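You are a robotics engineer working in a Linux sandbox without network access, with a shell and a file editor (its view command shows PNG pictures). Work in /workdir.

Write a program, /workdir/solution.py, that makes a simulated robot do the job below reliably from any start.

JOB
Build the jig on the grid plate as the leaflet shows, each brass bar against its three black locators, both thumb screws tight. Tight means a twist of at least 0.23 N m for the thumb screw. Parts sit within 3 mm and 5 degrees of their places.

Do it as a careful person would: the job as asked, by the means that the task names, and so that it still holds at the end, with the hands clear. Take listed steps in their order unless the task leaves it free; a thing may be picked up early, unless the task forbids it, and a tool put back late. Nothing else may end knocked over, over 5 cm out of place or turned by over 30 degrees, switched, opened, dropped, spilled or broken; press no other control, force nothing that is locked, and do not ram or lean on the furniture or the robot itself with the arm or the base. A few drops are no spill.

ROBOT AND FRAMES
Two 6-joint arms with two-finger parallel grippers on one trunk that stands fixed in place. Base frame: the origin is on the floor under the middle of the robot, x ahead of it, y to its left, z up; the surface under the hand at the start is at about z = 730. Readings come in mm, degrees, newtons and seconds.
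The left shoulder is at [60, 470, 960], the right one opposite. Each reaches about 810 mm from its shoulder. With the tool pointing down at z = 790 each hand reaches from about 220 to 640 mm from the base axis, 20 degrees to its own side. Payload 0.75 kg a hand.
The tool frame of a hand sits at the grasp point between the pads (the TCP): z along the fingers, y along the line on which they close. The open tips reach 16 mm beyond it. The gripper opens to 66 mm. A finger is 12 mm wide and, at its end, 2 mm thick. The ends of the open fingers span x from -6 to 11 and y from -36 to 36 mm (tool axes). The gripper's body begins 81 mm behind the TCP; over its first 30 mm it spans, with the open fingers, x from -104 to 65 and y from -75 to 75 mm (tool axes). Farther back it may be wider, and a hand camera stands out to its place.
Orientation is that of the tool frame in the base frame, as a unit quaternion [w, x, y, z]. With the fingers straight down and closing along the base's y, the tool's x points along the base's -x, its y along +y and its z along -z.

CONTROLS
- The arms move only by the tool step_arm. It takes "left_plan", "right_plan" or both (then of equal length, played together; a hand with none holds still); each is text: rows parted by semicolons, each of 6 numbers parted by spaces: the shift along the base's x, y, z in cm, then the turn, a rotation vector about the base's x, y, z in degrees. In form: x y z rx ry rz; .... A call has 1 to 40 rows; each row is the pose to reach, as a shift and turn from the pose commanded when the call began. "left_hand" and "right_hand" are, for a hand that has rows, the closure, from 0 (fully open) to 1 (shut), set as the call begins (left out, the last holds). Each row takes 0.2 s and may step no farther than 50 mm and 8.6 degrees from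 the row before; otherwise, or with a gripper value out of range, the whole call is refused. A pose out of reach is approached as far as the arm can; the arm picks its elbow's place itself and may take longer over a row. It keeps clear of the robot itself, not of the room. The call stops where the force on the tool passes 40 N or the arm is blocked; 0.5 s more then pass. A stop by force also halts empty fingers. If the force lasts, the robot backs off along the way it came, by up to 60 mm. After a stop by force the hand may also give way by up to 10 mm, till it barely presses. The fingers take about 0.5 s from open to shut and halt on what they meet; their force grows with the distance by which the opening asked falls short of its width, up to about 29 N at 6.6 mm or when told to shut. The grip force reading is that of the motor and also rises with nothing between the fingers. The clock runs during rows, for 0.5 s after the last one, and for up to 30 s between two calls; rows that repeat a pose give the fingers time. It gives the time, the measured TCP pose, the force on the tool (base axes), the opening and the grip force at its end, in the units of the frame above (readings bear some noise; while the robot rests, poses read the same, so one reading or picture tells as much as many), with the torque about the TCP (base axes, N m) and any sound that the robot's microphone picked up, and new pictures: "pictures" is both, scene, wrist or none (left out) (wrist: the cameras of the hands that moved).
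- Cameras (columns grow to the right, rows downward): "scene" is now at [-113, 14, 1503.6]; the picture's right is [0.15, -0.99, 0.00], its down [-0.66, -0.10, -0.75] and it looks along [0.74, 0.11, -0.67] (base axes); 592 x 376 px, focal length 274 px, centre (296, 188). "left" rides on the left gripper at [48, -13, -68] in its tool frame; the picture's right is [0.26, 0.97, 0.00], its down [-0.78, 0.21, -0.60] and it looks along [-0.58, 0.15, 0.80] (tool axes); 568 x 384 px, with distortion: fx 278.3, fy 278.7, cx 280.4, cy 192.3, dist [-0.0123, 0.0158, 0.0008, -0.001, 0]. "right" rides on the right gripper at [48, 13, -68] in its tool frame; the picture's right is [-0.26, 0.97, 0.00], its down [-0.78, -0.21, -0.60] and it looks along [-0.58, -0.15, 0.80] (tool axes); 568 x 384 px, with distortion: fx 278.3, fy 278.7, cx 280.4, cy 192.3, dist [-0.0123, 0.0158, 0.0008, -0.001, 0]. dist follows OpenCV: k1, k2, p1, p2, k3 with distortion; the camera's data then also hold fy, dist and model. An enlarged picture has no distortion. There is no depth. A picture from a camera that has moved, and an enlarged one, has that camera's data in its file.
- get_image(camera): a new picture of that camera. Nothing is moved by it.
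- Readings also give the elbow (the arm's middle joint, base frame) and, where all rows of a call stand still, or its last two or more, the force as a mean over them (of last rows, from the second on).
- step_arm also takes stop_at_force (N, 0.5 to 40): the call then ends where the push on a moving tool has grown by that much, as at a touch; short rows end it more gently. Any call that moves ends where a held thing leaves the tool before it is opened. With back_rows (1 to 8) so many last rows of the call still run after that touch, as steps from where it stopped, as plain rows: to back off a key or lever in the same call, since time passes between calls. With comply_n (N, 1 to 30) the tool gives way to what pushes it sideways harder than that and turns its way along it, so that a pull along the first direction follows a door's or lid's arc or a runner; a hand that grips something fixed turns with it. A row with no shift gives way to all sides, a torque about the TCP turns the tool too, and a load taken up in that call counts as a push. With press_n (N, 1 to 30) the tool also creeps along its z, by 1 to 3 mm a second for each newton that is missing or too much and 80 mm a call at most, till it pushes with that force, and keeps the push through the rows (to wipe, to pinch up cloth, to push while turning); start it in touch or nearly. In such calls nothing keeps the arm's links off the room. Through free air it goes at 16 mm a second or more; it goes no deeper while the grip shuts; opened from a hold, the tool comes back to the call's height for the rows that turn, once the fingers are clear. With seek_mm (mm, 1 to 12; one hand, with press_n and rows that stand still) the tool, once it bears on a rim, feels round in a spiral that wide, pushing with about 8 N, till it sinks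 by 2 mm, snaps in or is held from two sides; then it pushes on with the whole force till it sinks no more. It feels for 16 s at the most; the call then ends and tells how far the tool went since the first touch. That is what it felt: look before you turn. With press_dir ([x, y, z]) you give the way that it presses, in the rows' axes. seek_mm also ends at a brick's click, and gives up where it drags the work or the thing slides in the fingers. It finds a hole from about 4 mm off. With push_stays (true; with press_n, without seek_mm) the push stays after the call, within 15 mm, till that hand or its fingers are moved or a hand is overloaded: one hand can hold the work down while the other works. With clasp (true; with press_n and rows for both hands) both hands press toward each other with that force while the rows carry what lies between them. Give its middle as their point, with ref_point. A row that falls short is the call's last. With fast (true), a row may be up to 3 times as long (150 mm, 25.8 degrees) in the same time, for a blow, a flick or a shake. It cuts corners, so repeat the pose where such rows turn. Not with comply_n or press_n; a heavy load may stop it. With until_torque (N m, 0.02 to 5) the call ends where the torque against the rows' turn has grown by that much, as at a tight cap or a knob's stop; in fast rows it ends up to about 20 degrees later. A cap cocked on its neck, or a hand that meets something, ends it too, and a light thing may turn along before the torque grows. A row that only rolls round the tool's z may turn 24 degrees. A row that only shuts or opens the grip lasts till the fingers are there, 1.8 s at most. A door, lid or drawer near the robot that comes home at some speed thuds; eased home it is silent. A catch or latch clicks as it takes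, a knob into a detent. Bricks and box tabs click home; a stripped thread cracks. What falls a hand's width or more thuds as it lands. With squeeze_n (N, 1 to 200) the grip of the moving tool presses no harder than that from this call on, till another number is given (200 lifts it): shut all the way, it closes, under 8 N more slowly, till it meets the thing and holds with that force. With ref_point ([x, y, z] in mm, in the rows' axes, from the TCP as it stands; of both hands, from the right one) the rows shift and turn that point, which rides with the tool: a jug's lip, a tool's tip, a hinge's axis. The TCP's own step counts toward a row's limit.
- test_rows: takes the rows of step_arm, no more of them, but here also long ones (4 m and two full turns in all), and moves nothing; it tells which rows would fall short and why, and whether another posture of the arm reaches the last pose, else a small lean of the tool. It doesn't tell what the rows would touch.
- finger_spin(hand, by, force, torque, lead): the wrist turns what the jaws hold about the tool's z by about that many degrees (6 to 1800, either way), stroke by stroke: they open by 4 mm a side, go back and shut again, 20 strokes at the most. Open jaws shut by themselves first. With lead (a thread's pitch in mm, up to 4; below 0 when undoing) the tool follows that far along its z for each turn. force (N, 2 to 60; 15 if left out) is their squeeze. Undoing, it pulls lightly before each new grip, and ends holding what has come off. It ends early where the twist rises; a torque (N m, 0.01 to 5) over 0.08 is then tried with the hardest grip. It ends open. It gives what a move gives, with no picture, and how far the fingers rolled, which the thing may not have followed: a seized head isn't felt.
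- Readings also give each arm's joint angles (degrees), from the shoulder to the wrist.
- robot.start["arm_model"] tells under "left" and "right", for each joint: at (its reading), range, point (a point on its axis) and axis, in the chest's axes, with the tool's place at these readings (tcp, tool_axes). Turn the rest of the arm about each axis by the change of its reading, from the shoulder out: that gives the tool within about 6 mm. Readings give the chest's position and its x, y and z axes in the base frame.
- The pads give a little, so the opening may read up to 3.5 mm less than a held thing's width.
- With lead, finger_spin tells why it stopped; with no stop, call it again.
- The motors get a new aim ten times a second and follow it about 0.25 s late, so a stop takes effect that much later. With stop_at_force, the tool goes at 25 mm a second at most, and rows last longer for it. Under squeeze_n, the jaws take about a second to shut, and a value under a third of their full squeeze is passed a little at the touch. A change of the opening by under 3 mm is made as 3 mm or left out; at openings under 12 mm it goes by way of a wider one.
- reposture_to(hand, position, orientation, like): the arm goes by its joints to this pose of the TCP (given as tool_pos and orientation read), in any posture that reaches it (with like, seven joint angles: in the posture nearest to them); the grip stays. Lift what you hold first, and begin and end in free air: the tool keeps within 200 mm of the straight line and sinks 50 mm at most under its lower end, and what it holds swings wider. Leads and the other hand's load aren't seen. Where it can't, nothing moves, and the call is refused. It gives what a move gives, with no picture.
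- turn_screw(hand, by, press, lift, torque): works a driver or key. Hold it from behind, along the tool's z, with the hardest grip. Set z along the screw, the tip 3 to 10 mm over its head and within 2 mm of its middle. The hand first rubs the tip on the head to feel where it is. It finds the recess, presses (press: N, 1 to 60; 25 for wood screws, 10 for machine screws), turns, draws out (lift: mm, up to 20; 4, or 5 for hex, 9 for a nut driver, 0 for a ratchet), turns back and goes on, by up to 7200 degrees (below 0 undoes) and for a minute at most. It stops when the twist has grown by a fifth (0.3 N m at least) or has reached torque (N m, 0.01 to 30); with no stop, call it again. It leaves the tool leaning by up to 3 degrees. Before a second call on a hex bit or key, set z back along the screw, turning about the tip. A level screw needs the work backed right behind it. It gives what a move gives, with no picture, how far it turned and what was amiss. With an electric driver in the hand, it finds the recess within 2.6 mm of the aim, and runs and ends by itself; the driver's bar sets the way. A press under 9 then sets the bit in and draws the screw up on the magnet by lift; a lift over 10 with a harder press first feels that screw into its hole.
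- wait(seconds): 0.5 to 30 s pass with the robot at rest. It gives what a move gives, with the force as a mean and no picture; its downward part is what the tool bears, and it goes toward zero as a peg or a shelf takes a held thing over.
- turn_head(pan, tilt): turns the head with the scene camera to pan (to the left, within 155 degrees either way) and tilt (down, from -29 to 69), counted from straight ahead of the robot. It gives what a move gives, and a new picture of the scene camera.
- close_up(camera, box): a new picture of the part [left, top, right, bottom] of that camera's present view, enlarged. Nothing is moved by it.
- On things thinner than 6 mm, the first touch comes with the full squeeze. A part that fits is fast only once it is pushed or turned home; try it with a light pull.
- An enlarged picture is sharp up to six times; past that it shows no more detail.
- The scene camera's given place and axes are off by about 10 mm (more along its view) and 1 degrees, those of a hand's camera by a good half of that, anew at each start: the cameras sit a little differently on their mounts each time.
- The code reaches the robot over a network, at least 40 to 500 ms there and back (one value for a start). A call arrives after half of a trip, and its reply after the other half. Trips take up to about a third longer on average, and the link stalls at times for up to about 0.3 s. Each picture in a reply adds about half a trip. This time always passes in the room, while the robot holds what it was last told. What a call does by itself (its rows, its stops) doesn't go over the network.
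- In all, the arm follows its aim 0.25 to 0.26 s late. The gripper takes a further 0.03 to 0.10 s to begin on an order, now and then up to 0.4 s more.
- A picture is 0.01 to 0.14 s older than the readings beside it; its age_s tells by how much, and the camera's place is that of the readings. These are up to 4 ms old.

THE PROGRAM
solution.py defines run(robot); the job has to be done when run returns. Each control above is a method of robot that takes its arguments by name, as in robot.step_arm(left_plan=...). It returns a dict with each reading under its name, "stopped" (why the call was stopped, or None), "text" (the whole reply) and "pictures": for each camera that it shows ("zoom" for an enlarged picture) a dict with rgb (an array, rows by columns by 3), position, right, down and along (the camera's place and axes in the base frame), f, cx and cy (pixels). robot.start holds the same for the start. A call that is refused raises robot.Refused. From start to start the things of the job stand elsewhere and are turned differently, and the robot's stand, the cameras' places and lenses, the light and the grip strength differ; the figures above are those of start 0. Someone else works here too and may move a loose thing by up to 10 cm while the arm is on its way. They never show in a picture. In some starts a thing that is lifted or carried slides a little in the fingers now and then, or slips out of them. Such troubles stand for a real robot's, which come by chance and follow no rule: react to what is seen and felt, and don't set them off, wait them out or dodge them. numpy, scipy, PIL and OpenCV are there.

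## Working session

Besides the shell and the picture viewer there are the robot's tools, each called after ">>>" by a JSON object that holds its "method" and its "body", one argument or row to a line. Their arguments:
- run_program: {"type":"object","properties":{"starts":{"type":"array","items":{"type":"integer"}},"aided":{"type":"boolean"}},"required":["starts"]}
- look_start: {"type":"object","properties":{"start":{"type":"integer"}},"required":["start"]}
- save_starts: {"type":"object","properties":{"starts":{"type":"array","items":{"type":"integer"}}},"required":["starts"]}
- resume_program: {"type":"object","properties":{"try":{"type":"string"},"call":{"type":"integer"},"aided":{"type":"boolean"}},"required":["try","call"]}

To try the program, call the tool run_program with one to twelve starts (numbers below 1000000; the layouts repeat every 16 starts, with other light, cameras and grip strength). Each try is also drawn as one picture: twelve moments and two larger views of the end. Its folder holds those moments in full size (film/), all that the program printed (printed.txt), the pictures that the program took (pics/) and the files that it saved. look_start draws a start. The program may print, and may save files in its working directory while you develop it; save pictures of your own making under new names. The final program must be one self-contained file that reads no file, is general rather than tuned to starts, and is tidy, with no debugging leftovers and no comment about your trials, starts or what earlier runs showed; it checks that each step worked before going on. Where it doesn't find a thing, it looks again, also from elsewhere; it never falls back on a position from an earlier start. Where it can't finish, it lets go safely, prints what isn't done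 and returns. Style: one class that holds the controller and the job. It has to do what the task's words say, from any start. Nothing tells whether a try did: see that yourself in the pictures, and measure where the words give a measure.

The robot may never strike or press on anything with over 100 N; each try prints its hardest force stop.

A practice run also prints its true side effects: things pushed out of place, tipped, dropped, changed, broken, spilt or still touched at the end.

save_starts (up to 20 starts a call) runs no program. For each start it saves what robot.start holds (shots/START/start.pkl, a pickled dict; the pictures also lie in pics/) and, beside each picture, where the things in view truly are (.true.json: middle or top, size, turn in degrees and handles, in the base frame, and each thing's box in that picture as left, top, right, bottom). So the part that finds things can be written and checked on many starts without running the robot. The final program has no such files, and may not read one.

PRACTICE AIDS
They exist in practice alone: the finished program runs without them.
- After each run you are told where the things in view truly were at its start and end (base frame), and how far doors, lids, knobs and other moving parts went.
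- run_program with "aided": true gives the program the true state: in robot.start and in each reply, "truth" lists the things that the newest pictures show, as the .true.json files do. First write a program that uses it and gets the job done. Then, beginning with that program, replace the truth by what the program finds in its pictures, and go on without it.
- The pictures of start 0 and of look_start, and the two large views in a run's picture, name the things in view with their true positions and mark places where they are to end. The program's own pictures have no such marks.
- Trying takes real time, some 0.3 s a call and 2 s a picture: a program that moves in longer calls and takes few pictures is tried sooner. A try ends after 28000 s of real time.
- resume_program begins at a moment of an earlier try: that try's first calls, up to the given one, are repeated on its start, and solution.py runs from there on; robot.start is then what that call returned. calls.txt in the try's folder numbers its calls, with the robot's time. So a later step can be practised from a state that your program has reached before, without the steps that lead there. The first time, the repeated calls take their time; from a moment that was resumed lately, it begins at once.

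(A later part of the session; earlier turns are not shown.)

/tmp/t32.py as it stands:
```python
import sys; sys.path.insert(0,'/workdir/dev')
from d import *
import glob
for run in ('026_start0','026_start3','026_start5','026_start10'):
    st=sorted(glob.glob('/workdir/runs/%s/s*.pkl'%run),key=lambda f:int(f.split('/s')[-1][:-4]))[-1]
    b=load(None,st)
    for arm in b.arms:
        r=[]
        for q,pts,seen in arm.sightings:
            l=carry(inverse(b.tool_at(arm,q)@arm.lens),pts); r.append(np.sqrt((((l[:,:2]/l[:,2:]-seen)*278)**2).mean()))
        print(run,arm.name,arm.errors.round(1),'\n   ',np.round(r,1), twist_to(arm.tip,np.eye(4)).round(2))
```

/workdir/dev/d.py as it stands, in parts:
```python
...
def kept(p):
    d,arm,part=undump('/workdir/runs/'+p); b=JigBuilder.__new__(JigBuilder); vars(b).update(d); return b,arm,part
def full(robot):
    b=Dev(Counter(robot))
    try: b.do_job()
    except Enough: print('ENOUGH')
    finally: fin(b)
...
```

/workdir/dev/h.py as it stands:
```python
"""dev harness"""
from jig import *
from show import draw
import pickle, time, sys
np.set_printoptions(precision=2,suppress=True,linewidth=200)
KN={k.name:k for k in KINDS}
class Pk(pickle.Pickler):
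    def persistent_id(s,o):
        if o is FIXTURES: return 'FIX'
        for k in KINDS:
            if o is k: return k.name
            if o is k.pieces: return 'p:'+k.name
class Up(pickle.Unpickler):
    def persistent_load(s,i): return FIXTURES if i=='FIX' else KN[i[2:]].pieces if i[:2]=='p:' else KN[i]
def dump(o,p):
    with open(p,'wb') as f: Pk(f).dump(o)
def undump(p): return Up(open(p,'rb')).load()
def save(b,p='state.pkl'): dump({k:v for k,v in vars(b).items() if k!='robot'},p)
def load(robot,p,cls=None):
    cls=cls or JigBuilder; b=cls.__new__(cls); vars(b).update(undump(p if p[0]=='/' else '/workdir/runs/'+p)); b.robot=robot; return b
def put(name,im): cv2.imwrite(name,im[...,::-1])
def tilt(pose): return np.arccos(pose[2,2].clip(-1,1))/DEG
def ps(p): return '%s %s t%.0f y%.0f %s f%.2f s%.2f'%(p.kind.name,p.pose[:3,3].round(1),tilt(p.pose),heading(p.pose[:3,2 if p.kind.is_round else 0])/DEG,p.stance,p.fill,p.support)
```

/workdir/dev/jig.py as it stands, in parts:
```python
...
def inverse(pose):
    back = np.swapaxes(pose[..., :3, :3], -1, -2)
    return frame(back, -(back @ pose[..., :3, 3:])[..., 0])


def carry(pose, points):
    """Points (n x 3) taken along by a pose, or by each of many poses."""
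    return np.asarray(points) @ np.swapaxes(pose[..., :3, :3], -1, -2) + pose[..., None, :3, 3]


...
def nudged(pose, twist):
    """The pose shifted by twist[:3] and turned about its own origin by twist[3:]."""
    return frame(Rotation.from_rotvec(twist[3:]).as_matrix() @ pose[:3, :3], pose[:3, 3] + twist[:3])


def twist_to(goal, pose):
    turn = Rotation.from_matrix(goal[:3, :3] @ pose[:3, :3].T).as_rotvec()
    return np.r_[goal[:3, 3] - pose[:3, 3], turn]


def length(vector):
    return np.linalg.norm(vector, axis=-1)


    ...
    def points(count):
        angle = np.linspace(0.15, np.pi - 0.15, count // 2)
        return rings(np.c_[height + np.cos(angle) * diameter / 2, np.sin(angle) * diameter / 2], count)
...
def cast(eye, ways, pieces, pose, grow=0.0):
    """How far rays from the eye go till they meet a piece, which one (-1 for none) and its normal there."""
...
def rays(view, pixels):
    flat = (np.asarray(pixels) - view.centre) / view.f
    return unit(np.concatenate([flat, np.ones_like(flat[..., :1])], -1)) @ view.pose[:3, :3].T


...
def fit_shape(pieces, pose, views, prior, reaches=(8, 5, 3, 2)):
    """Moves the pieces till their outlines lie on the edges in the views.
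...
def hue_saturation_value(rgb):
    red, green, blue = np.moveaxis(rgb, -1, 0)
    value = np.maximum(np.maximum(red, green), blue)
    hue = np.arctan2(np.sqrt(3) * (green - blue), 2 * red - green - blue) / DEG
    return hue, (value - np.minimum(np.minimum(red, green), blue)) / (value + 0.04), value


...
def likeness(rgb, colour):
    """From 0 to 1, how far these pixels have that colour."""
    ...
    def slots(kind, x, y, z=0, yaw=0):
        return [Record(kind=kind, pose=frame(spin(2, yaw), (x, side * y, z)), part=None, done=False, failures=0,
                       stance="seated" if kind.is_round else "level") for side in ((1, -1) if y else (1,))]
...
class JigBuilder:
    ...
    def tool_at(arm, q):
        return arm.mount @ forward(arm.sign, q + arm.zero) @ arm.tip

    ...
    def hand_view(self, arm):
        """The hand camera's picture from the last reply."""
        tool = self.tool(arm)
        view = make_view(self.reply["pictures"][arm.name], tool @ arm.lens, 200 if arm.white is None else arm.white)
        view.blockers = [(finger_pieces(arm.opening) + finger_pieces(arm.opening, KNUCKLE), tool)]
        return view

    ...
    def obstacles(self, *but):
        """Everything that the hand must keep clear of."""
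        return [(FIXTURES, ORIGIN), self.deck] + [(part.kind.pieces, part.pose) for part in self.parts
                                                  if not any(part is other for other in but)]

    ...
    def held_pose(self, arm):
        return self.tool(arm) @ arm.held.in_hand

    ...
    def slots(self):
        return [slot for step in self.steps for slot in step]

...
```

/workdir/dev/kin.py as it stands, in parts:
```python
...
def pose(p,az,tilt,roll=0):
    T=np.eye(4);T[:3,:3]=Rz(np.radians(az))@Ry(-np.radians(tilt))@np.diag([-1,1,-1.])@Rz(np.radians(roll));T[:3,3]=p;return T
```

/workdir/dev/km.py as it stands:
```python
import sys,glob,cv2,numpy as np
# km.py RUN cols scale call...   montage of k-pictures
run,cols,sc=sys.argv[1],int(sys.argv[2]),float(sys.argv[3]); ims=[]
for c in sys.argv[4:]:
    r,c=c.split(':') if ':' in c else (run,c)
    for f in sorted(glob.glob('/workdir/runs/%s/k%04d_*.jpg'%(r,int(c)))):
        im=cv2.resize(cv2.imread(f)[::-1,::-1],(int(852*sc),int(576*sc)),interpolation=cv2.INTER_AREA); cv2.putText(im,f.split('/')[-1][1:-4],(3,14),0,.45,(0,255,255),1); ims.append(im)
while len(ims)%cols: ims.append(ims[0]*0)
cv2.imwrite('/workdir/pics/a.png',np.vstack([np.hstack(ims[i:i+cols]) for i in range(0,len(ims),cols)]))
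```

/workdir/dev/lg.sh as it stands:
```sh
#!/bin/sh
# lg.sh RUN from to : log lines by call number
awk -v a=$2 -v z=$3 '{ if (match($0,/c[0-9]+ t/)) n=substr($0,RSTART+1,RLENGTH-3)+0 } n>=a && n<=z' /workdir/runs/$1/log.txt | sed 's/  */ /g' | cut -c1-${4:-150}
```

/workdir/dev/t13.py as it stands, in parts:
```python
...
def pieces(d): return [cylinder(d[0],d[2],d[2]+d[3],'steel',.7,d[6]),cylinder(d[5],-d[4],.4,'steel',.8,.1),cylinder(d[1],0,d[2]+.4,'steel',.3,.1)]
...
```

>>> {"method": "run_program", "body": {
  "starts": [1,4,9,15],
  "aided": true
}}

```text
start 1: the program ran to its end; ended at 1146 s after 484 calls; force stops 0; side effects: none; picture: runs/027_start1/film.png
truly, at the start (base frame, mm): rest pad middle [370.0, 129.0, 742.0], turned -98.0 degrees; rest pad middle [411.0, 235.0, 742.0], turned 76.0 degrees; locator middle [492.0, 169.0, 761.0], turned 92.0 degrees; locator middle [345.0, 196.0, 749.0], turned -7.0 degrees; locator middle [521.0, 290.0, 763.0], turned -90.0 degrees; heel post middle [383.0, 283.0, 750.0], turned 10.0 degrees; brass bar middle [624.0, 190.0, 750.0], turned -90.0 degrees; strap clamp middle [640.0, 360.0, 748.0], turned -26.0 degrees; rest pad middle [395.0, 49.0, 742.0], turned 19.0 degrees; rest pad middle [391.0, -256.0, 742.0], turned -175.0 degrees; locator middle [521.0, -210.0, 763.0], turned -90.0 degrees; locator middle [410.0, -290.0, 746.0], turned 91.0 degrees; locator middle [521.0, -330.0, 763.0], turned -90.0 degrees; heel post middle [421.0, -195.0, 762.0], turned 61.0 degrees; brass bar middle [624.0, -230.0, 750.0], turned -90.0 degrees; strap clamp middle [645.0, -311.0, 748.0], turned -44.0 degrees
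truly, at the end (base frame, mm): rest pad middle [489.0, 40.0, 762.0], turned -82.0 degrees; rest pad middle [549.0, 40.0, 762.0], turned 23.0 degrees; locator middle [489.0, 10.0, 769.0], turned 24.0 degrees; locator middle [549.0, 10.0, 769.0], turned 105.0 degrees; locator middle [579.0, 40.0, 769.0], turned -120.0 degrees; heel post middle [519.0, 100.0, 770.0], turned -143.0 degrees; brass bar middle [515.0, 40.0, 782.0], turned -90.0 degrees; strap clamp middle [519.0, 70.0, 796.0], turned -90.0 degrees; locator middle [489.0, -50.0, 769.0], turned -46.0 degrees; locator middle [549.0, -50.0, 769.0], turned -96.0 degrees; locator middle [579.0, -80.0, 769.0], turned -144.0 degrees; brass bar middle [515.0, -80.0, 782.0], turned -90.0 degrees; strap clamp middle [519.0, -110.0, 796.0], turned 90.0 degrees; datum ball middle [459.0, -20.0, 774.0], turned -17.0 degrees; setting post middle [579.0, -20.0, 776.0], turned -11.0 degrees; thumb screw middle [519.0, 70.0, 789.0], turned 20.0 degrees
c484 t1145 filled 20 failures 0

start 4: the program ran to its end; ended at 1241 s after 543 calls; force stops 0; side effects: none; picture: runs/027_start4/film.png
truly, at the start (base frame, mm): rest pad middle [412.0, 223.0, 742.0], turned -60.0 degrees; rest pad middle [403.0, 353.0, 742.0], turned -98.0 degrees; locator middle [413.0, 162.0, 749.0], turned 120.0 degrees; locator middle [488.0, 223.0, 761.0], turned -62.0 degrees; locator middle [414.0, 307.0, 749.0], turned 28.0 degrees; heel post middle [367.0, 120.0, 750.0], turned 125.0 degrees; brass bar middle [624.0, 190.0, 750.0], turned -90.0 degrees; strap clamp middle [648.0, 392.0, 741.0], turned 0.0 degrees; rest pad middle [365.0, -66.0, 742.0], turned -170.0 degrees; rest pad middle [396.0, -312.0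, 742.0], turned -143.0 degrees; locator middle [425.0, -201.0, 761.0], turned -40.0 degrees; locator middle [521.0, -270.0, 763.0], turned -90.0 degrees; locator middle [492.0, -345.0, 761.0], turned 9.0 degrees; heel post middle [388.0, -362.0, 750.0], turned 25.0 degrees; brass bar middle [624.0, -230.0, 750.0], turned -90.0 degrees; strap clamp middle [634.0, -341.0, 748.0], turned 50.0 degrees
truly, at the end (base frame, mm): rest pad middle [489.0, 40.0, 762.0], turned -61.0 degrees; rest pad middle [549.0, 40.0, 762.0], turned 12.0 degrees; locator middle [489.0, 10.0, 769.0], turned -158.0 degrees; locator middle [549.0, 10.0, 769.0], turned -77.0 degrees; locator middle [579.0, 40.0, 769.0], turned -25.0 degrees; heel post middle [519.0, 100.0, 770.0], turned 83.0 degrees; brass bar middle [515.0, 40.0, 782.0], turned -90.0 degrees; strap clamp middle [520.0, 70.0, 796.0], turned -90.0 degrees; locator middle [489.0, -50.0, 769.0], turned 0.0 degrees; locator middle [549.0, -50.0, 769.0], turned -152.0 degrees; locator middle [579.0, -80.0, 769.0], turned 53.0 degrees; brass bar middle [515.0, -80.0, 782.0], turned -90.0 degrees; strap clamp middle [518.0, -110.0, 796.0], turned 91.0 degrees; datum ball middle [459.0, -20.0, 774.0], turned 155.0 degrees; setting post middle [579.0, -20.0, 776.0], turned -76.0 degrees; thumb screw middle [519.0, 70.0, 789.0], turned -105.0 degrees
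the fingers missed the strap
c543 t1240 filled 20 failures 2

start 9: the program ran to its end; ended at 965 s after 433 calls; force stops 0; side effects: none; picture: runs/027_start9/film.png
truly, at the start (base frame, mm): rest pad middle [396.0, 337.0, 742.0], turned -24.0 degrees; rest pad middle [459.0, 230.0, 756.0], turned -90.0 degrees; locator middle [521.0, 170.0, 763.0], turned -90.0 degrees; locator middle [521.0, 230.0, 763.0], turned -90.0 degrees; locator middle [521.0, 290.0, 763.0], turned -90.0 degrees; heel post middle [371.0, 263.0, 740.0], turned 91.0 degrees; brass bar middle [644.0, 127.0, 750.0], turned -12.0 degrees; strap clamp middle [599.0, 335.0, 748.0], turned -4.0 degrees; rest pad middle [362.0, 64.0, 742.0], turned -89.0 degrees; rest pad middle [394.0, -79.0, 742.0], turned 144.0 degrees; locator middle [521.0, -210.0, 763.0], turned -90.0 degrees; locator middle [521.0, -270.0, 763.0], turned -90.0 degrees; locator middle [486.0, -383.0, 762.0], turned 48.0 degrees; heel post middle [408.0, -419.0, 750.0], turned -177.0 degrees; brass bar middle [610.0, -244.0, 750.0], turned -112.0 degrees; strap clamp middle [561.0, -419.0, 748.0], turned -95.0 degrees
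truly, at the end (base frame, mm): rest pad middle [549.0, 40.0, 762.0], turned -104.0 degrees; rest pad middle [489.0, 40.0, 762.0], turned 171.0 degrees; locator middle [490.0, 10.0, 769.0], turned -153.0 degrees; locator middle [549.0, 9.0, 769.0], turned 178.0 degrees; locator middle [580.0, 39.0, 769.0], turned -133.0 degrees; heel post middle [520.0, 100.0, 770.0], turned -152.0 degrees; brass bar middle [644.0, 127.0, 750.0], turned -12.0 degrees; strap clamp middle [599.0, 335.0, 748.0], turned -4.0 degrees; locator middle [489.0, -50.0, 769.0], turned -80.0 degrees; locator middle [549.0, -50.0, 769.0], turned -118.0 degrees; locator middle [579.0, -81.0, 769.0], turned 82.0 degrees; heel post middle [519.0, -140.0, 770.0], turned -177.0 degrees; brass bar middle [515.0, -80.0, 782.0], turned -90.0 degrees; strap clamp middle [561.0, -419.0, 748.0], turned -95.0 degrees; datum ball middle [460.0, -20.0, 774.0], turned 18.0 degrees; setting post middle [580.0, -21.0, 776.0], turned -177.0 degrees
the red pin does not sit in its place
the brass bar is not where it was
the brass bar is not where it was
the brass bar is not where it was
the brass bar is not where it was
the brass bar is not where it was
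the brass bar is not where it was
the brass bar is not where it was
ENOUGH
c433 t965 filled 15 failures 8

start 15: the program ran to its end; ended at 1012 s after 473 calls; force stops 0; side effects: none; picture: runs/027_start15/film.png
truly, at the start (base frame, mm): rest pad middle [427.0, 354.0, 742.0], turned 66.0 degrees; rest pad middle [426.0, 242.0, 742.0], turned -164.0 degrees; locator middle [571.0, 220.0, 763.0], turned -90.0 degrees; locator middle [571.0, 280.0, 763.0], turned -90.0 degrees; locator middle [571.0, 340.0, 763.0], turned -90.0 degrees; heel post middle [538.0, 390.0, 762.0], turned 138.0 degrees; brass bar middle [674.0, 240.0, 750.0], turned -90.0 degrees; strap clamp middle [740.0, 306.0, 748.0], turned -29.0 degrees; rest pad middle [463.0, -215.0, 742.0], turned 124.0 degrees; rest pad middle [382.0, -200.0, 742.0], turned 75.0 degrees; locator middle [429.0, -162.0, 744.0], turned 95.0 degrees; locator middle [571.0, -220.0, 763.0], turned -90.0 degrees; locator middle [460.0, -264.0, 746.0], turned 92.0 degrees; heel post middle [439.0, 34.0, 750.0], turned 172.0 degrees; brass bar middle [674.0, -180.0, 750.0], turned -90.0 degrees; strap clamp middle [747.0, -292.0, 748.0], turned 121.0 degrees
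truly, at the end (base frame, mm): locator middle [539.0, 59.0, 769.0], turned -81.0 degrees; locator middle [599.0, 59.0, 769.0], turned -145.0 degrees; locator middle [629.0, 89.0, 769.0], turned -53.0 degrees; heel post middle [569.0, 149.0, 770.0], turned 135.0 degrees; brass bar middle [565.0, 89.0, 782.0], turned -90.0 degrees; strap clamp middle [740.0, 306.0, 748.0], turned -29.0 degrees; rest pad middle [599.0, -31.0, 762.0], turned 164.0 degrees; locator middle [538.0, -1.0, 769.0], turned 21.0 degrees; locator middle [598.0, -1.0, 769.0], turned -56.0 degrees; locator middle [628.0, -31.0, 769.0], turned -66.0 degrees; heel post middle [569.0, -91.0, 770.0], turned 165.0 degrees; brass bar middle [386.0, -223.0, 738.0], turned -120.0 degrees; strap clamp middle [747.0, -292.0, 748.0], turned 121.0 degrees; datum ball middle [508.0, 29.0, 774.0], turned 156.0 degrees; setting post middle [629.0, 29.0, 776.0], turned 145.0 degrees; thumb screw middle [510.0, 494.0, 741.0], turned -130.0 degrees
the heel post does not sit in its place
the brass bar is not held well
the brass bar is not where it was
the brass bar is not where it was
the brass bar is not where it was
the brass bar is not where it was
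the brass bar is not where it was
the brass bar is not where it was
ENOUGH
c473 t1011 filled 15 failures 8
```

```bash
cd /workdir; sh dev/lg.sh 027_start9 330 375 | cut -c1-130; sh dev/lg.sh 027_start15 365 420 | cut -c1-130
```

```text
 c334 t742 look heel post [ 2.2 119.5 1.2] t0 y3 seated f0.44 s0.55 d (-0.5 -0.1 -0.2) 0.5s
c334 t742 FILL heel post (0.0 -120.0 0.0)
 plan right c0.0 tilt5 az43 op38 direct 1.7s
 c336 t752 look heel post [-112. -398.2 -20.1] t0 y-155 level f0.74 s0.67 d (-0.7 0.9 -0.1) 0.6s
 plan right c0.5 tilt5 az49 op38 direct 1.7s
 c342 t766 hand s0.76 w18.9 (-0.1 0.9 -0.2) 0.6deg
 c343 t771 hand s0.65 w18.9 (0.0 -0.1 -1.4) 3.8deg
 c346 t776 entered after 3
 c350 t784 look heel post [ 0.4 -120.1 -0.4] t0 y-12 seated f0.69 s0.72 d (0.3 0.4 0.1) 0.6s
c357 t788 survey 4.5s 20
c357 t788 FILL brass bar (-4.0 60.0 12.0)
 plan None 0.2s
 turn left c0.8 tilt35 az-70 by33
 c358 t801 look brass bar [124.9 147. -20.3] t0 y79 level f0.91 s0.95 d (21.6 4.6 -20.2) 0.5s
 plan None 0.1s
 turn left c9.3 tilt40 az-69 by33
 c359 t807 look brass bar [124.9 145.6 -19.8] t0 y78 level f-0.84 s0.36 d (-0.0 -1.4 0.5) 0.6s
c359 t807 FAILED the brass bar is not where it was
c368 t816 survey 4.0s 20
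c368 t816 FILL brass bar (-4.0 60.0 12.0)
 plan None 0.1s
 turn left c5.3 tilt40 az-69 by33
 c369 t828 look brass bar [125. 145.5 -20. ] t0 y79 level f-0.81 s0.35 d (0.2 -1.9 -0.0) 0.6s
c369 t828 FAILED the brass bar is not where it was
 c365 t801 entered after 6
 c370 t810 look heel post [ 2.9 -117.5 -0.6] t1 y-145 seated f0.85 s0.83 d (0.0 -1.0 -0.7) 0.6s
c370 t810 FAILED the heel post does not sit in its place
c379 t818 survey 5.7s 20
c379 t818 FILL brass bar (-4.0 60.0 12.0)
 plan left c0.4 tilt35 az-0 op50 direct 0.2s
 c380 t830 look brass bar [103.4 209.3 -20.8] t1 y1 level f0.85 s0.84 d (-2.7 -1.4 -0.9) 0.3s
 plan left c1.8 tilt39 az1 op50 direct 0.2s
 c386 t842 hand s0.62 w31.6 (2.3 0.3 -1.0) 1.2deg
 c387 t845 hand s0.64 w31.6 (0.0 0.0 -0.0) 0.1deg
 c395 t860 look brass bar [-3.5 59. 12. ] t0 y-0 level f0.82 s0.83 d (-2.1 0.5 -0.1) 0.3s
c395 t860 FILL brass bar (-4.0 -60.0 12.0)
 plan right c4.1 tilt50 az2 op50 direct 0.1s
 c397 t869 look brass bar [ 152.5 -252.6 -20. ] t0 y2 level f0.73 s0.50 d (1.1 -2.1 0.0) 0.3s
 plan right c6.5 tilt55 az2 op50 direct 0.1s
 c398 t872 look brass bar [ 152.3 -252.2 -19.8] t0 y2 level f0.61 s0.49 d (-0.2 0.4 0.1) 0.3s
 plan right c7.8 tilt55 az2 op50 direct 0.1s
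 c405 t885 hand s0.47 w31.6 (-0.7 0.3 0.9) 0.5deg
 c406 t889 hand s0.28 w31.6 (0.2 0.1 -0.2) 0.4deg
c406 t889 FAILED the brass bar is not held well
 in_place True brass bar [-3.5 59.5 12. ] t0 y-0 level f0.82 s0.83
```

```bash
cd /workdir; sh dev/lg.sh 027_start15 406 440 | cut -c1-130; python3 dev/km.py 027_start9 3 0.55 358 359 369 027_start15:405 027_start15:406 027_start15:370 $(ls runs/027_start15/k04[2-9]*_look.jpg | head -3 | sed 's/.*k0\([0-9]*\)_.*/027_start15:\1/')
```

```text
 c406 t889 hand s0.28 w31.6 (0.2 0.1 -0.2) 0.4deg
c406 t889 FAILED the brass bar is not held well
 in_place True brass bar [-3.5 59.5 12. ] t0 y-0 level f0.82 s0.83
c422 t910 survey 4.4s 20
 brass bar [-183.5 -251.6 -31.8] t1 y-30 level f0.63 s0.72
c422 t910 FILL brass bar (-4.0 -60.0 12.0)
 plan right c2.1 tilt45 az-29 op50 direct 0.2s
 c423 t921 look brass bar [-183.8 -253.6 -32.6] t1 y-30 level f0.11 s0.45 d (-0.3 -2.0 -0.8) 0.2s
c423 t921 FAILED the brass bar is not where it was
 in_place True brass bar [-3.6 59.5 12. ] t0 y-0 level f0.82 s0.83
c432 t928 survey 4.5s 20
c432 t928 FILL brass bar (-4.0 -60.0 12.0)
 plan right c2.1 tilt45 az-29 op50 direct 0.2s
 c433 t938 look brass bar [-183.8 -253.2 -32.4] t1 y-30 level f0.08 s0.41 d (-0.2 -1.7 -0.8) 0.2s
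c433 t938 FAILED the brass bar is not where it was
 in_place True brass bar [-3.5 59.5 12. ] t0 y-0 level f0.82 s0.83
```

View /workdir/pics/a.png

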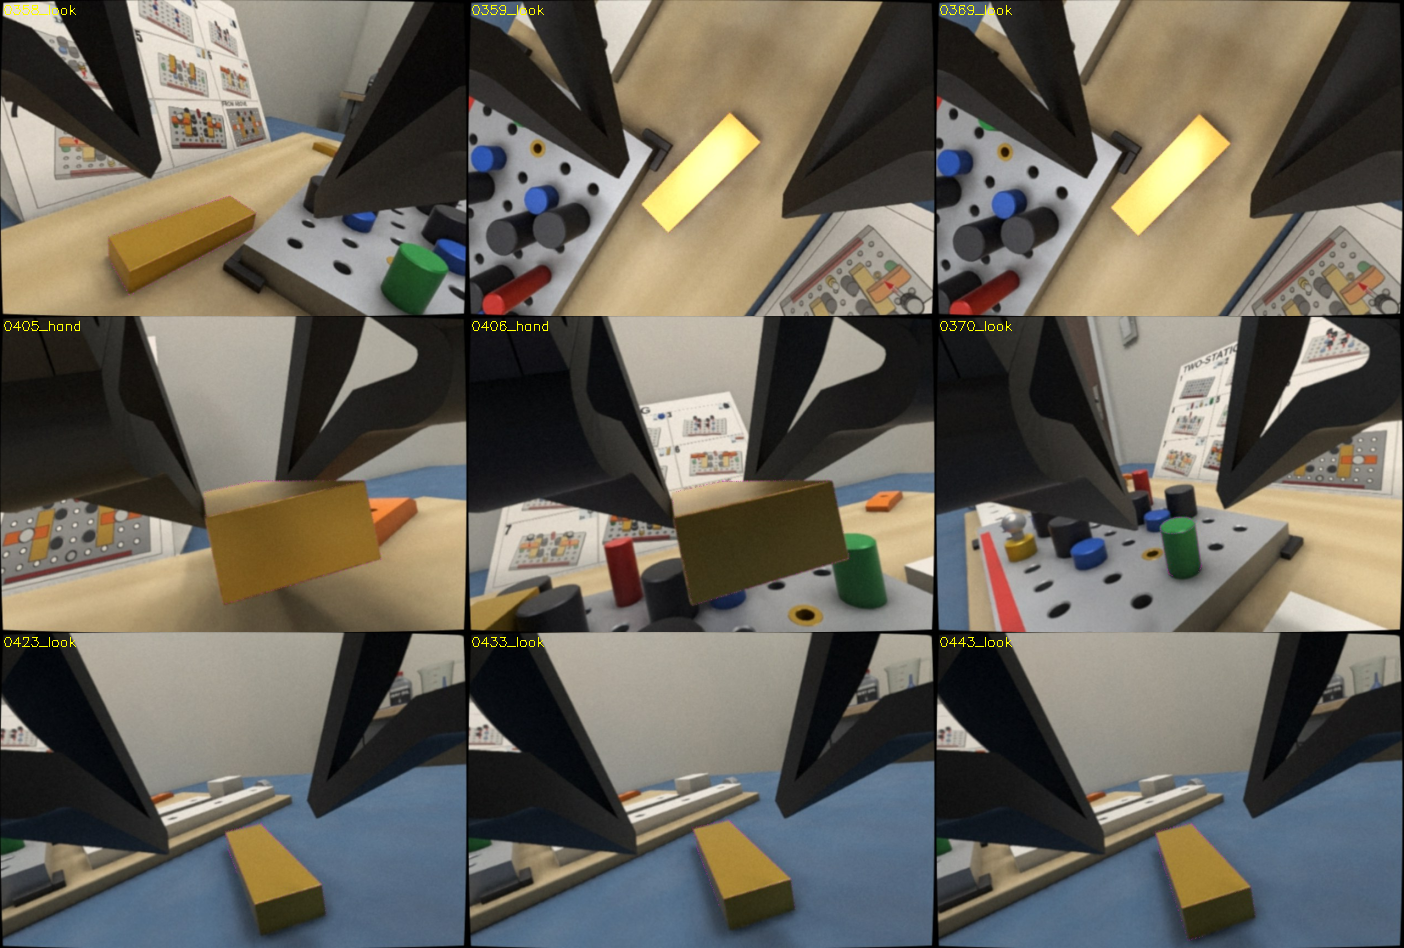

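```bash
cd /workdir; cat > dev/t34.py <<'E'
from d import *
import glob,os
def colours(b,arm,part,pose):
    view=b.hand_view(arm); sh=view.rgb.shape[:2]
    ways=rays(view,np.dstack(np.meshgrid(range(sh[1]),range(sh[0])))).reshape(-1,3)
    dep,which,n=cast(view.pose[:3,3],ways,part.kind.pieces[:1],pose)
    for pcs,P in view.blockers: which[cast(view.pose[:3,3],ways,pcs,P,2.)[0]<dep]=-1
    h,s,v=hue_saturation_value(cv2.blur(view.rgb,(3,3))); out=''
    for name,m in (('top',n[:,2]>.7),('side',abs(n[:,2])<.5)):
        m=cv2.erode((m&(which>=0)).reshape(sh).astype(np.uint8),np.ones((7,7)))>0
        if m.sum()>30: out+=' %s h%s s%s v%s L%.2f|'%(name,np.percentile(h[m],[10,90]).round().astype(int),np.percentile(s[m],[10,90]),np.percentile(v[m],[10,90]),likeness(view.rgb[m],part.kind.colour).mean())
    m=(cv2.dilate((which>=0).reshape(sh).astype(np.uint8),np.ones((41,41)))>0)&~(cv2.dilate((which>=0).reshape(sh).astype(np.uint8),np.ones((9,9)))>0)&(abs(h-40)<15)&(s>.15)
    if m.sum()>200: out+=' wood h%s s%s'%(np.percentile(h[m],[10,90]).round().astype(int),np.percentile(s[m],[50,95]))
    return out
for f in sorted(glob.glob('/workdir/runs/02[67]_*/k*_[lh][oa]*.pkl')):
    b,arm,part=kept(f[14:])
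    if part.kind is not KN[sys.argv[1]]: continue
    key=(f.split('/')[3],tuple((part.pose[:2,3]/20).round()),f[-8:])
    if key==globals().get('last'): continue
    last=key; o=colours(b,arm,part,b.held_pose(arm) if 'hand' in f else part.pose)
    if len(sys.argv)<3 or any(float(x[:4])<.7 for x in o.split('L')[1:]): print(f[18:-4],o)
E
cd dev; OMP_NUM_THREADS=1 python3 t34.py 'brass bar'
```

```text
start0/k0318_look  top h[38 41] s[0.33 0.73] v[0.72 1.04] L0.24| side h[38 39] s[0.36 0.38] v[0.75 0.91] L0.00| wood h[38 41] s[0.37 0.72]
start0/k0328_look  top h[40 41] s[0.49 0.58] v[0.9  1.01] L0.38| side h[38 39] s[0.79 0.81] v[0.56 0.68] L0.98| wood h[37 41] s[0.35 0.37]
start0/k0335_hand  top h[37 40] s[0.27 0.42] v[0.65 1.02] L0.01| side h[38 39] s[0.75 0.79] v[0.55 0.58] L0.99| wood h[36 40] s[0.33 0.41]
start0/k0354_look  top h[41 42] s[0.66 0.69] v[0.87 1.07] L1.00| side h[38 39] s[0.77 0.79] v[0.63 0.75] L0.99| wood h[38 41] s[0.34 0.36]
start0/k0361_hand  top h[40 42] s[0.57 0.72] v[0.39 0.76] L0.93| side h[39 40] s[0.69 0.73] v[0.59 0.66] L0.97| wood h[37 41] s[0.34 0.54]
start0/k0369_look  top h[41 42] s[0.66 0.68] v[0.96 1.06] L1.00| side h[35 42] s[0.63 0.71] v[0.59 0.95] L0.93| wood h[39 41] s[0.34 0.36]
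start3/k0459_look  top h[40 42] s[0.65 0.68] v[0.74 0.9 ] L1.00| side h[37 38] s[0.76 0.79] v[0.51 0.57] L1.00| wood h[36 39] s[0.34 0.37]
start3/k0463_hand  top h[38 41] s[0.53 0.69] v[0.4  0.75] L0.81| side h[39 40] s[0.68 0.71] v[0.6  0.64] L0.98| wood h[35 39] s[0.34 0.51]
start3/k0473_look  top h[42 43] s[0.64 0.67] v[0.92 1.01] L1.00| side h[31 40] s[0.65 0.69] v[0.49 0.67] L0.62| wood h[37 39] s[0.31 0.34]
start3/k0475_look  top h[41 43] s[0.66 0.68] v[0.82 0.96] L1.00| side h[38 39] s[0.74 0.76] v[0.63 0.74] L1.00| wood h[38 41] s[0.32 0.36]
start3/k0483_hand  top h[39 42] s[0.55 0.68] v[0.48 0.82] L0.85| side h[39 41] s[0.68 0.73] v[0.62 0.67] L0.99| wood h[36 41] s[0.33 0.37]
start3/k0493_look  top h[42 43] s[0.65 0.67] v[0.91 1.  ] L1.00| side h[36 38] s[0.64 0.67] v[0.57 0.6 ] L0.99| wood h[38 40] s[0.32 0.41]
start5/k0260_look  top h[41 43] s[0.67 0.71] v[0.69 0.84] L1.00| side h[38 39] s[0.79 0.83] v[0.48 0.55] L1.00| wood h[37 41] s[0.36 0.4 ]
start5/k0266_hand  top h[39 42] s[0.59 0.74] v[0.39 0.66] L0.95| side h[39 42] s[0.7  0.76] v[0.47 0.57] L0.98| wood h[36 41] s[0.36 0.52]
start5/k0274_look  top h[42 43] s[0.67 0.7 ] v[0.9 1. ] L1.00| side h[34 39] s[0.67 0.72] v[0.53 0.59] L0.93| wood h[38 41] s[0.32 0.36]
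start5/k0276_look  top h[41 42] s[0.69 0.69] v[0.89 0.95] L1.00| side h[38 39] s[0.73 0.74] v[0.63 0.72] L1.00| wood h[38 40] s[0.34 0.37]
start5/k0281_hand  top h[40 42] s[0.66 0.71] v[0.56 0.84] L0.99| side h[37 38] s[0.64 0.68] v[0.87 0.91] L0.95| wood h[38 40] s[0.35 0.4 ]
start5/k0289_look  top h[42 42] s[0.68 0.69] v[0.92 0.98] L1.00| side h[38 41] s[0.57 0.66] v[0.59 0.7 ] L0.80| wood h[38 40] s[0.34 0.64]
start1/k0316_look  top h[41 42] s[0.65 0.68] v[0.75 0.94] L1.00| side h[38 38] s[0.77 0.79] v[0.53 0.62] L1.00| wood h[38 40] s[0.35 0.37]
start1/k0321_hand  top h[39 41] s[0.51 0.68] v[0.46 0.8 ] L0.73| side h[40 41] s[0.67 0.72] v[0.56 0.71] L0.96| wood h[37 40] s[0.34 0.37]
start1/k0331_look  top h[41 42] s[0.64 0.68] v[0.82 0.92] L1.00| side h[33 40] s[0.65 0.7 ] v[0.48 0.62] L0.82| wood h[38 40] s[0.31 0.46]
start1/k0333_look  top h[41 43] s[0.65 0.67] v[0.8 1. ] L1.00| side h[38 38] s[0.76 0.77] v[0.58 0.68] L1.00| wood h[38 40] s[0.32 0.35]
start1/k0338_hand  top h[40 42] s[0.57 0.69] v[0.41 0.8 ] L0.90| side h[40 41] s[0.68 0.72] v[0.53 0.63] L1.00| wood h[35 40] s[0.33 0.37]
start1/k0347_look  top h[42 43] s[0.64 0.67] v[0.96 1.09] L1.00| side h[34 39] s[0.65 0.69] v[0.59 0.67] L0.89| wood h[39 40] s[0.31 0.34]
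start15/k0380_look  top h[42 43] s[0.64 0.66] v[0.77 0.91] L0.99| side h[38 41] s[0.68 0.76] v[0.6 0.7] L1.00| wood h[38 40] s[0.33 0.35]
start15/k0386_hand  top h[40 42] s[0.55 0.66] v[0.49 0.8 ] L0.85| side h[39 40] s[0.68 0.71] v[0.57 0.62] L0.97| wood h[37 40] s[0.32 0.36]
start15/k0395_look  top h[43 43] s[0.64 0.66] v[0.82 0.9 ] L1.00| side h[32 42] s[0.62 0.68] v[0.46 0.71] L0.73| wood h[38 40] s[0.3  0.51]
start15/k0397_look  top h[42 43] s[0.56 0.62] v[0.91 0.98] L0.81| side h[37 39] s[0.74 0.79] v[0.53 0.66] L0.93| wood h[38 41] s[0.34 0.38]
start15/k0405_hand  top h[38 41] s[0.33 0.51] v[0.55 0.98] L0.05| side h[39 40] s[0.68 0.72] v[0.68 0.83] L1.00| wood h[36 41] s[0.35 0.48]
start15/k0423_look  top h[42 43] s[0.6  0.65] v[0.97 1.01] L0.95| side h[53 59] s[0.44 0.5 ] v[0.26 0.32] L0.02| wood h[39 45] s[0.25 0.31]
start4/k0326_look  top h[41 43] s[0.65 0.67] v[0.77 0.92] L1.00| side h[38 38] s[0.76 0.78] v[0.54 0.61] L1.00| wood h[37 39] s[0.34 0.37]
start4/k0334_hand  top h[39 42] s[0.57 0.69] v[0.37 0.66] L0.92| side h[39 40] s[0.66 0.69] v[0.56 0.6 ] L0.95| wood h[37 40] s[0.33 0.53]
start4/k0342_look  top h[42 43] s[0.65 0.67] v[0.87 0.97] L1.00| side h[31 42] s[0.63 0.71] v[0.5  0.86] L0.47| wood h[38 40] s[0.3  0.34]
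start4/k0344_look  top h[41 43] s[0.67 0.69] v[0.8  0.95] L1.00| side h[37 38] s[0.75 0.78] v[0.62 0.73] L1.00| wood h[38 41] s[0.33 0.36]
start4/k0348_hand  top h[40 42] s[0.62 0.72] v[0.37 0.71] L0.98| side h[ 0 40] s[0.   0.65] v[0.   0.68] L0.52| wood h[36 41] s[0.35 0.65]
start4/k0355_look  top h[42 43] s[0.66 0.68] v[0.95 1.02] L1.00| side h[35 43] s[0.62 0.7 ] v[0.59 0.86] L0.90| wood h[38 41] s[0.32 0.35]
start9/k0358_look  top h[40 42] s[0.34 0.7 ] v[0.96 1.15] L0.76| side h[36 41] s[0.33 0.81] v[0.5  0.99] L0.65| wood h[37 41] s[0.35 0.78]
start9/k0359_look  top h[48 63] s[0.31 0.53] v[1.58 1.63] L0.06| wood h[34 39] s[0.31 0.36]
start9/k0379_look  top h[42 43] s[0.68 0.69] v[0.78 0.91] L1.00| side h[39 39] s[0.7  0.72] v[0.54 0.6 ] L1.00| wood h[39 42] s[0.32 0.36]
start9/k0383_hand  top h[42 43] s[0.67 0.72] v[0.46 0.68] L1.00| side h[39 40] s[0.5 0.6] v[0.62 0.68] L0.45| wood h[38 42] s[0.33 0.67]
start9/k0391_look  top h[42 43] s[0.67 0.69] v[0.94 1.02] L1.00| side h[40 42] s[0.54 0.65] v[0.46 0.69] L0.69| wood h[38 42] s[0.32 0.65]
start9/k0393_look  top h[48 63] s[0.31 0.53] v[1.64 1.69] L0.06| wood h[34 39] s[0.31 0.36]
```

```bash
cd /workdir; sed -i "s/for run in (.*/for run in sys.argv[1:]:/" /tmp/t32.py; sed -i "s/np.round(r,1), twist/np.round(r,1),[len(s[1]) for s in arm.sightings], twist/" /tmp/t32.py; python3 /tmp/t32.py 027_start15 027_start9 027_start1 027_start4; for s in 1 4 9 15; do echo $s $(grep "entered after" runs/027_start$s/log.txt | awk '{print $NF}' | tr '\n' ' '); grep -h "seated" runs/027_start$s/log.txt | grep look | sed 's/.*\[\(.*\)\] t.*/\1/' | awk '{x=$1-30*int(($1+($1>0?15:-15))/30); y=$2-30*int(($2+($2>0?15:-15))/30); if ($2<130 && $2>-130) printf "(%.1f %.1f %.1f) ",x,y,$3}'; echo; done
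```

```text
027_start15 left [-0.1  0.9  0.   0.1  0.4 -0.2 -1.5 -0.   0.2 -2.  -1.6  0.2  0.6  0.7 -2.6  0.   1.5 -0. ] 
    [0.4 0.5 0.2 0.5 0.6 0.2 0.2 0.6 0.2 0.4 0.7 0.3 0.7 0.3] [43, 35, 39, 16, 14, 38, 37, 36, 33, 19, 16, 18, 10, 21] [-0.12  0.18  0.58 -0.    0.    0.  ]
027_start15 right [-0.1  0.8 -0.9  0.7 -0.9 -0.2 -2.3 -0.1  0.7  0.2 -0.4 -0.2  0.1  0.1 -0.5  0.1  1.1 -0. ] 
    [0.4 0.5 0.6 1.1 0.7 0.9 0.5 0.7 0.6 0.6 1.8 0.4] [43, 35, 38, 18, 16, 32, 36, 28, 19, 22, 8, 12] [-2.05 -2.56 -0.59 -0.    0.    0.  ]
027_start9 left [-0.3  0.4 -0.8  1.4 -0.1  0.4 -1.  -0.5  0.9 -0.4  0.2  0.5 -0.1 -0.4  0.6 -0.5  0.   0. ] 
    [0.2 0.2 0.3 0.3 0.3 0.3 0.2 0.2 0.4 0.3 0.6 0.3 0.3] [43, 34, 39, 15, 44, 36, 37, 27, 21, 17, 8, 10, 21] [ 0.21  0.5   0.83  0.    0.   -0.  ]
027_start9 right [ 0.5  0.4  0.5 -2.4  0.5 -0.5 -0.4 -0.4  0.8 -0.7 -1.4  0.9  0.6  0.9 -0.2  0.7 -1.  -0.1] 
    [0.2 0.2 0.2 0.4 0.4 0.3 0.5 0.2 0.4 0.4 0.3 0.3 0.8 0.5 0.4 0.3] [37, 35, 38, 16, 20, 33, 29, 37, 30, 12, 16, 10, 9, 11, 16, 9] [ 0.01 -1.31  0.22  0.    0.   -0.  ]
027_start1 left [ 0.   0.2  0.2  0.6  0.  -0.3  0.  -0.4 -0.1 -0.2 -0.9 -0.1  1.3  0.3 -0.6  1.8  0.6 -0. ] 
    [0.2 0.3 0.2 0.3 0.3 0.3 0.2 0.3 0.3 0.3 0.3 0.4 0.4 0.5] [43, 38, 39, 21, 20, 38, 36, 39, 34, 22, 20, 22, 17, 10] [-0.43  0.11  0.19 -0.    0.    0.  ]
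027_start1 right [ 0.   0.3 -0.3 -0.8  0.  -0.4 -0.6 -0.4 -0.  -0.1 -0.4  0.   0.3  0.  -1.7  0.7 -1.  -0. ] 
    [0.1 0.3 0.3 0.3 0.3 0.2 0.2 0.2 0.3 0.3 0.2 0.7 0.2] [37, 33, 43, 15, 15, 41, 36, 34, 30, 12, 18, 13, 14] [-0.13 -0.23  2.29  0.    0.   -0.  ]
027_start4 left [-0.3  0.3  0.4  0.6  0.7 -0.2  0.1  0.1  0.6 -0.4 -0.9  0.6 -0.6 -1.2 -1.  -1.2 -0.5  0.1] 
    [0.3 0.4 0.3 0.5 0.5 0.3 0.3 0.4 0.6 0.4 0.3 0.4 0.3] [36, 31, 41, 16, 13, 41, 33, 33, 27, 20, 17, 14, 8] [-2.22  0.3  -1.51 -0.    0.    0.  ]
027_start4 right [ 0.7  0.8 -0.  -2.5 -0.1  0.3  0.5  0.1  0.6 -0.4 -1.7  1.5 -2.   0.9  1.1  0.6 -0.4 -0.1] 
    [0.2 0.2 0.3 0.4 0.3 0.2 0.3 0.4 0.3 0.3 0.5 0.3] [29, 28, 40, 13, 12, 47, 32, 27, 26, 9, 11, 13] [-0.19  0.09  1.22  0.    0.   -0.  ]
1 4 6 4 4 6 6 6 10 4 5 4 9 2 6 6 4
(0.4 -0.2 0.4) (0.1 -0.4 0.4) (-0.5 -0.1 0.2) (0.4 0.1 0.4) (1.0 -0.2 -0.3) (0.7 0.0 -0.2) (-0.2 0.8 -0.1) (0.3 -0.4 0.3) (0.4 -0.6 -0.6) (0.2 0.2 -0.3) (0.0 0.8 -0.1) (0.3 0.0 0.0) (0.1 -0.2 -0.1) (0.3 0.2 0.3) 
4 6 4 10 6 3 6 6 6 6 6 5 2 6 4 3 6
(0.3 -0.1 0.4) (0.5 0.4 0.3) (0.1 0.1 0.4) (0.3 0.2 0.4) (0.9 -0.3 -0.1) (0.5 0.0 -0.1) (0.0 -0.5 -1.1) (0.3 0.0 0.2) (0.2 -0.3 -0.3) (0.5 0.5 -0.3) (0.3 0.1 0.3) (0.2 -0.1 0.2) (0.2 -0.4 -0.1) (0.3 0.2 0.2) 
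9 6 6 2 6 6 16 4 5 5 6 44 6 3 3
(0.1 0.2 0.0) (1.3 -0.4 -0.0) (-0.4 -0.5 0.1) (0.3 0.7 -0.1) (0.5 -0.4 -0.5) (1.2 0.2 -1.0) (0.5 -0.1 -0.4) (1.5 0.3 -0.4) (0.6 -0.6 -0.3) (0.8 0.7 -0.8) (2.3 3.4 0.4) (0.2 0.2 -0.1) (2.2 -0.5 1.2) (0.4 -0.1 -0.4) 
15 9 6 6 3 6 31 6 19 5 16 3 2 3 6
(0.6 -0.1 0.2) (0.5 0.1 -0.4) (0.3 -0.5 0.1) (0.6 0.2 -0.4) (1.1 -0.2 -0.3) (0.6 0.1 -0.1) (0.6 -0.2 -0.3) (1.4 -0.7 -0.0) (0.6 -1.0 -0.5) (0.2 1.1 -0.4) (1.2 -0.7 -0.1) (0.5 -0.1 0.2) (0.1 -0.5 -0.3) (2.9 2.5 -0.6) 
```

```bash
cd /workdir; cat > dev/t35.py <<'E'
from d import *
import glob
def refit(b,arm,S,w):
    postures=np.array([s[0] for s in S]); points,seen=(np.vstack([s[k] for s in S]) for k in(1,2))
    owner=np.concatenate([np.full(len(s[1]),i) for i,s in enumerate(S)]); spread=np.asarray(w)[owner][:,None]/278
    def misfit(e):
        v=e*b.ERROR_SPREAD; arm.zero,arm.mount=v[:6],nudged(arm.first_mount,v[6:12]); arm.lens=inverse(arm.tip)@nudged(arm.given_lens,v[12:])
        l=carry(inverse(b.tool_at(arm,postures)@arm.lens)[owner],points[:,None])[:,0]
        return np.r_[((l[:,:2]/l[:,2:]-seen)/spread).ravel(),e]
    f=least_squares(misfit,arm.errors,max_nfev=10); misfit(f.x)
def err(b,arm,part,slot):
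    p=Record(**{**vars(part),'pose':slot.pose}); v=b.hand_view(arm); v.blockers+=b.obstacles(part)
    pose,s=fit_shape(p.kind.drawn,slot.pose,[v],lambda P:twist_to(P,slot.pose)/[9,9,.7,.01,.01,1],(12,8,5,3,2))
    return pose[:3,3]-slot.pose[:3,3]
if __name__=='__main__':
 for run in sys.argv[1:]:
  for f in sorted(glob.glob('/workdir/runs/%s/k*_look.pkl'%run)):
    b,arm,part=kept(f[14:]); sl=[s for s in b.slots() if s.kind is part.kind and length(s.pose[:3,3]-part.pose[:3,3])<8]
    if not sl or not part.kind.is_round: continue
    S=arm.sightings; n=len(S); out=[err(b,arm,part,sl[0])]
    for T,w in ((S[:9],[1]*9),(S,[1]*n)):
        refit(b,arm,T,w); out.append(err(b,arm,part,sl[0]))
    print(run[4:],f[-13:-9],arm.name[0],n,len(S[-1][1]),part.kind.name[:4],*map(v3,out))
E
cd dev; OMP_NUM_THREADS=1 python3 t35.py 027_start9 027_start15
```

```text
start9 0054 l 9 21 pad (0.1 0.2 0.0) (0.0 0.2 0.1) (0.0 0.2 0.1)
start9 0071 r 10 12 pad (1.2 -0.3 0.0) (1.0 -0.2 0.1) (1.1 -0.3 0.1)
start9 0085 l 10 17 pad (-0.4 -0.5 0.1) (-0.3 -0.5 0.2) (-0.3 -0.5 0.1)
start9 0104 r 11 16 pad (0.3 0.6 -0.0) (0.5 0.8 -0.0) (0.4 0.7 -0.0)
start9 0127 l 11 8 loca (1.1 -0.6 -0.9) (0.8 -0.3 -0.5) (0.8 -0.4 -0.6)
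start9 0155 r 13 9 loca (1.4 0.2 -1.1) (1.3 0.1 -0.7) (1.3 0.1 -0.8)
start9 0172 l 12 10 loca (0.5 -0.1 -0.4) (0.5 -0.1 -0.3) (0.5 -0.1 -0.4)
start9 0190 r 14 11 loca (1.7 0.3 -0.5) (1.4 0.2 -0.5) (1.5 0.2 -0.5)
start9 0209 l 12 10 loca (0.6 -0.6 -0.4) (0.6 -0.6 -0.3) (0.5 -0.6 -0.3)
start9 0226 r 15 16 loca (0.8 0.5 -0.7) (0.9 0.5 -0.8) (0.8 0.5 -0.8)
start9 0288 r 15 16 red  (2.7 3.6 0.1) (2.6 3.7 -0.0) (2.7 3.7 0.0)
start9 0317 l 13 21 datu (0.2 0.2 -0.1) (0.2 0.2 -0.0) (0.2 0.2 -0.1)
start9 0334 l 13 21 heel (2.6 -0.6 0.4) (2.7 -0.9 0.4) (2.8 -0.9 0.4)
start9 0350 r 16 9 heel (0.4 -0.1 -0.3) (0.7 -0.1 -0.2) (0.5 -0.2 -0.3)
start15 0053 l 11 16 pad (0.7 -0.2 0.0) (0.7 0.1 0.1) (0.7 -0.1 0.1)
start15 0074 r 9 19 pad (0.3 -0.1 -0.2) (0.2 -0.3 -0.2) (0.2 -0.3 -0.2)
start15 0091 l 12 18 pad (0.2 -0.3 0.2) (0.3 -0.1 0.1) (0.3 -0.3 0.2)
start15 0122 r 10 22 pad (0.7 0.2 -0.5) (0.7 0.3 -0.3) (0.7 0.2 -0.3)
start15 0145 l 12 18 loca (1.3 -0.2 -0.4) (1.7 -0.2 -0.6) (1.7 -0.3 -0.6)
start15 0191 r 11 8 loca (0.6 0.2 -0.1) (-0.3 -0.0 0.5) (0.4 0.3 0.4)
start15 0210 l 13 10 loca (0.7 -0.3 -0.3) (0.7 -0.6 -0.3) (0.6 -0.6 -0.2)
start15 0246 r 11 8 loca (1.4 -0.8 -0.0) (-0.3 -0.9 0.6) (1.0 -0.8 0.3)
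start15 0262 l 13 10 loca (0.7 -1.1 -0.6) (0.5 -0.9 -0.6) (0.5 -1.0 -0.6)
start15 0290 r 11 8 loca (0.3 1.3 -0.5) (-0.2 1.2 -0.4) (0.0 1.3 -0.3)
start15 0326 l 13 10 red  (1.3 -0.9 -0.2) (1.0 -1.3 -0.3) (1.2 -1.4 -0.3)
start15 0339 l 14 21 datu (0.6 -0.1 0.0) (-0.1 -0.3 -0.1) (0.3 -0.3 0.0)
start15 0352 l 14 21 heel (0.0 -0.4 -0.3) (0.2 -0.4 -0.1) (0.0 -0.5 -0.2)
start15 0370 r 12 12 heel (0.6 0.1 0.6) (-0.5 -0.2 0.5) (0.1 -0.2 0.7)
```

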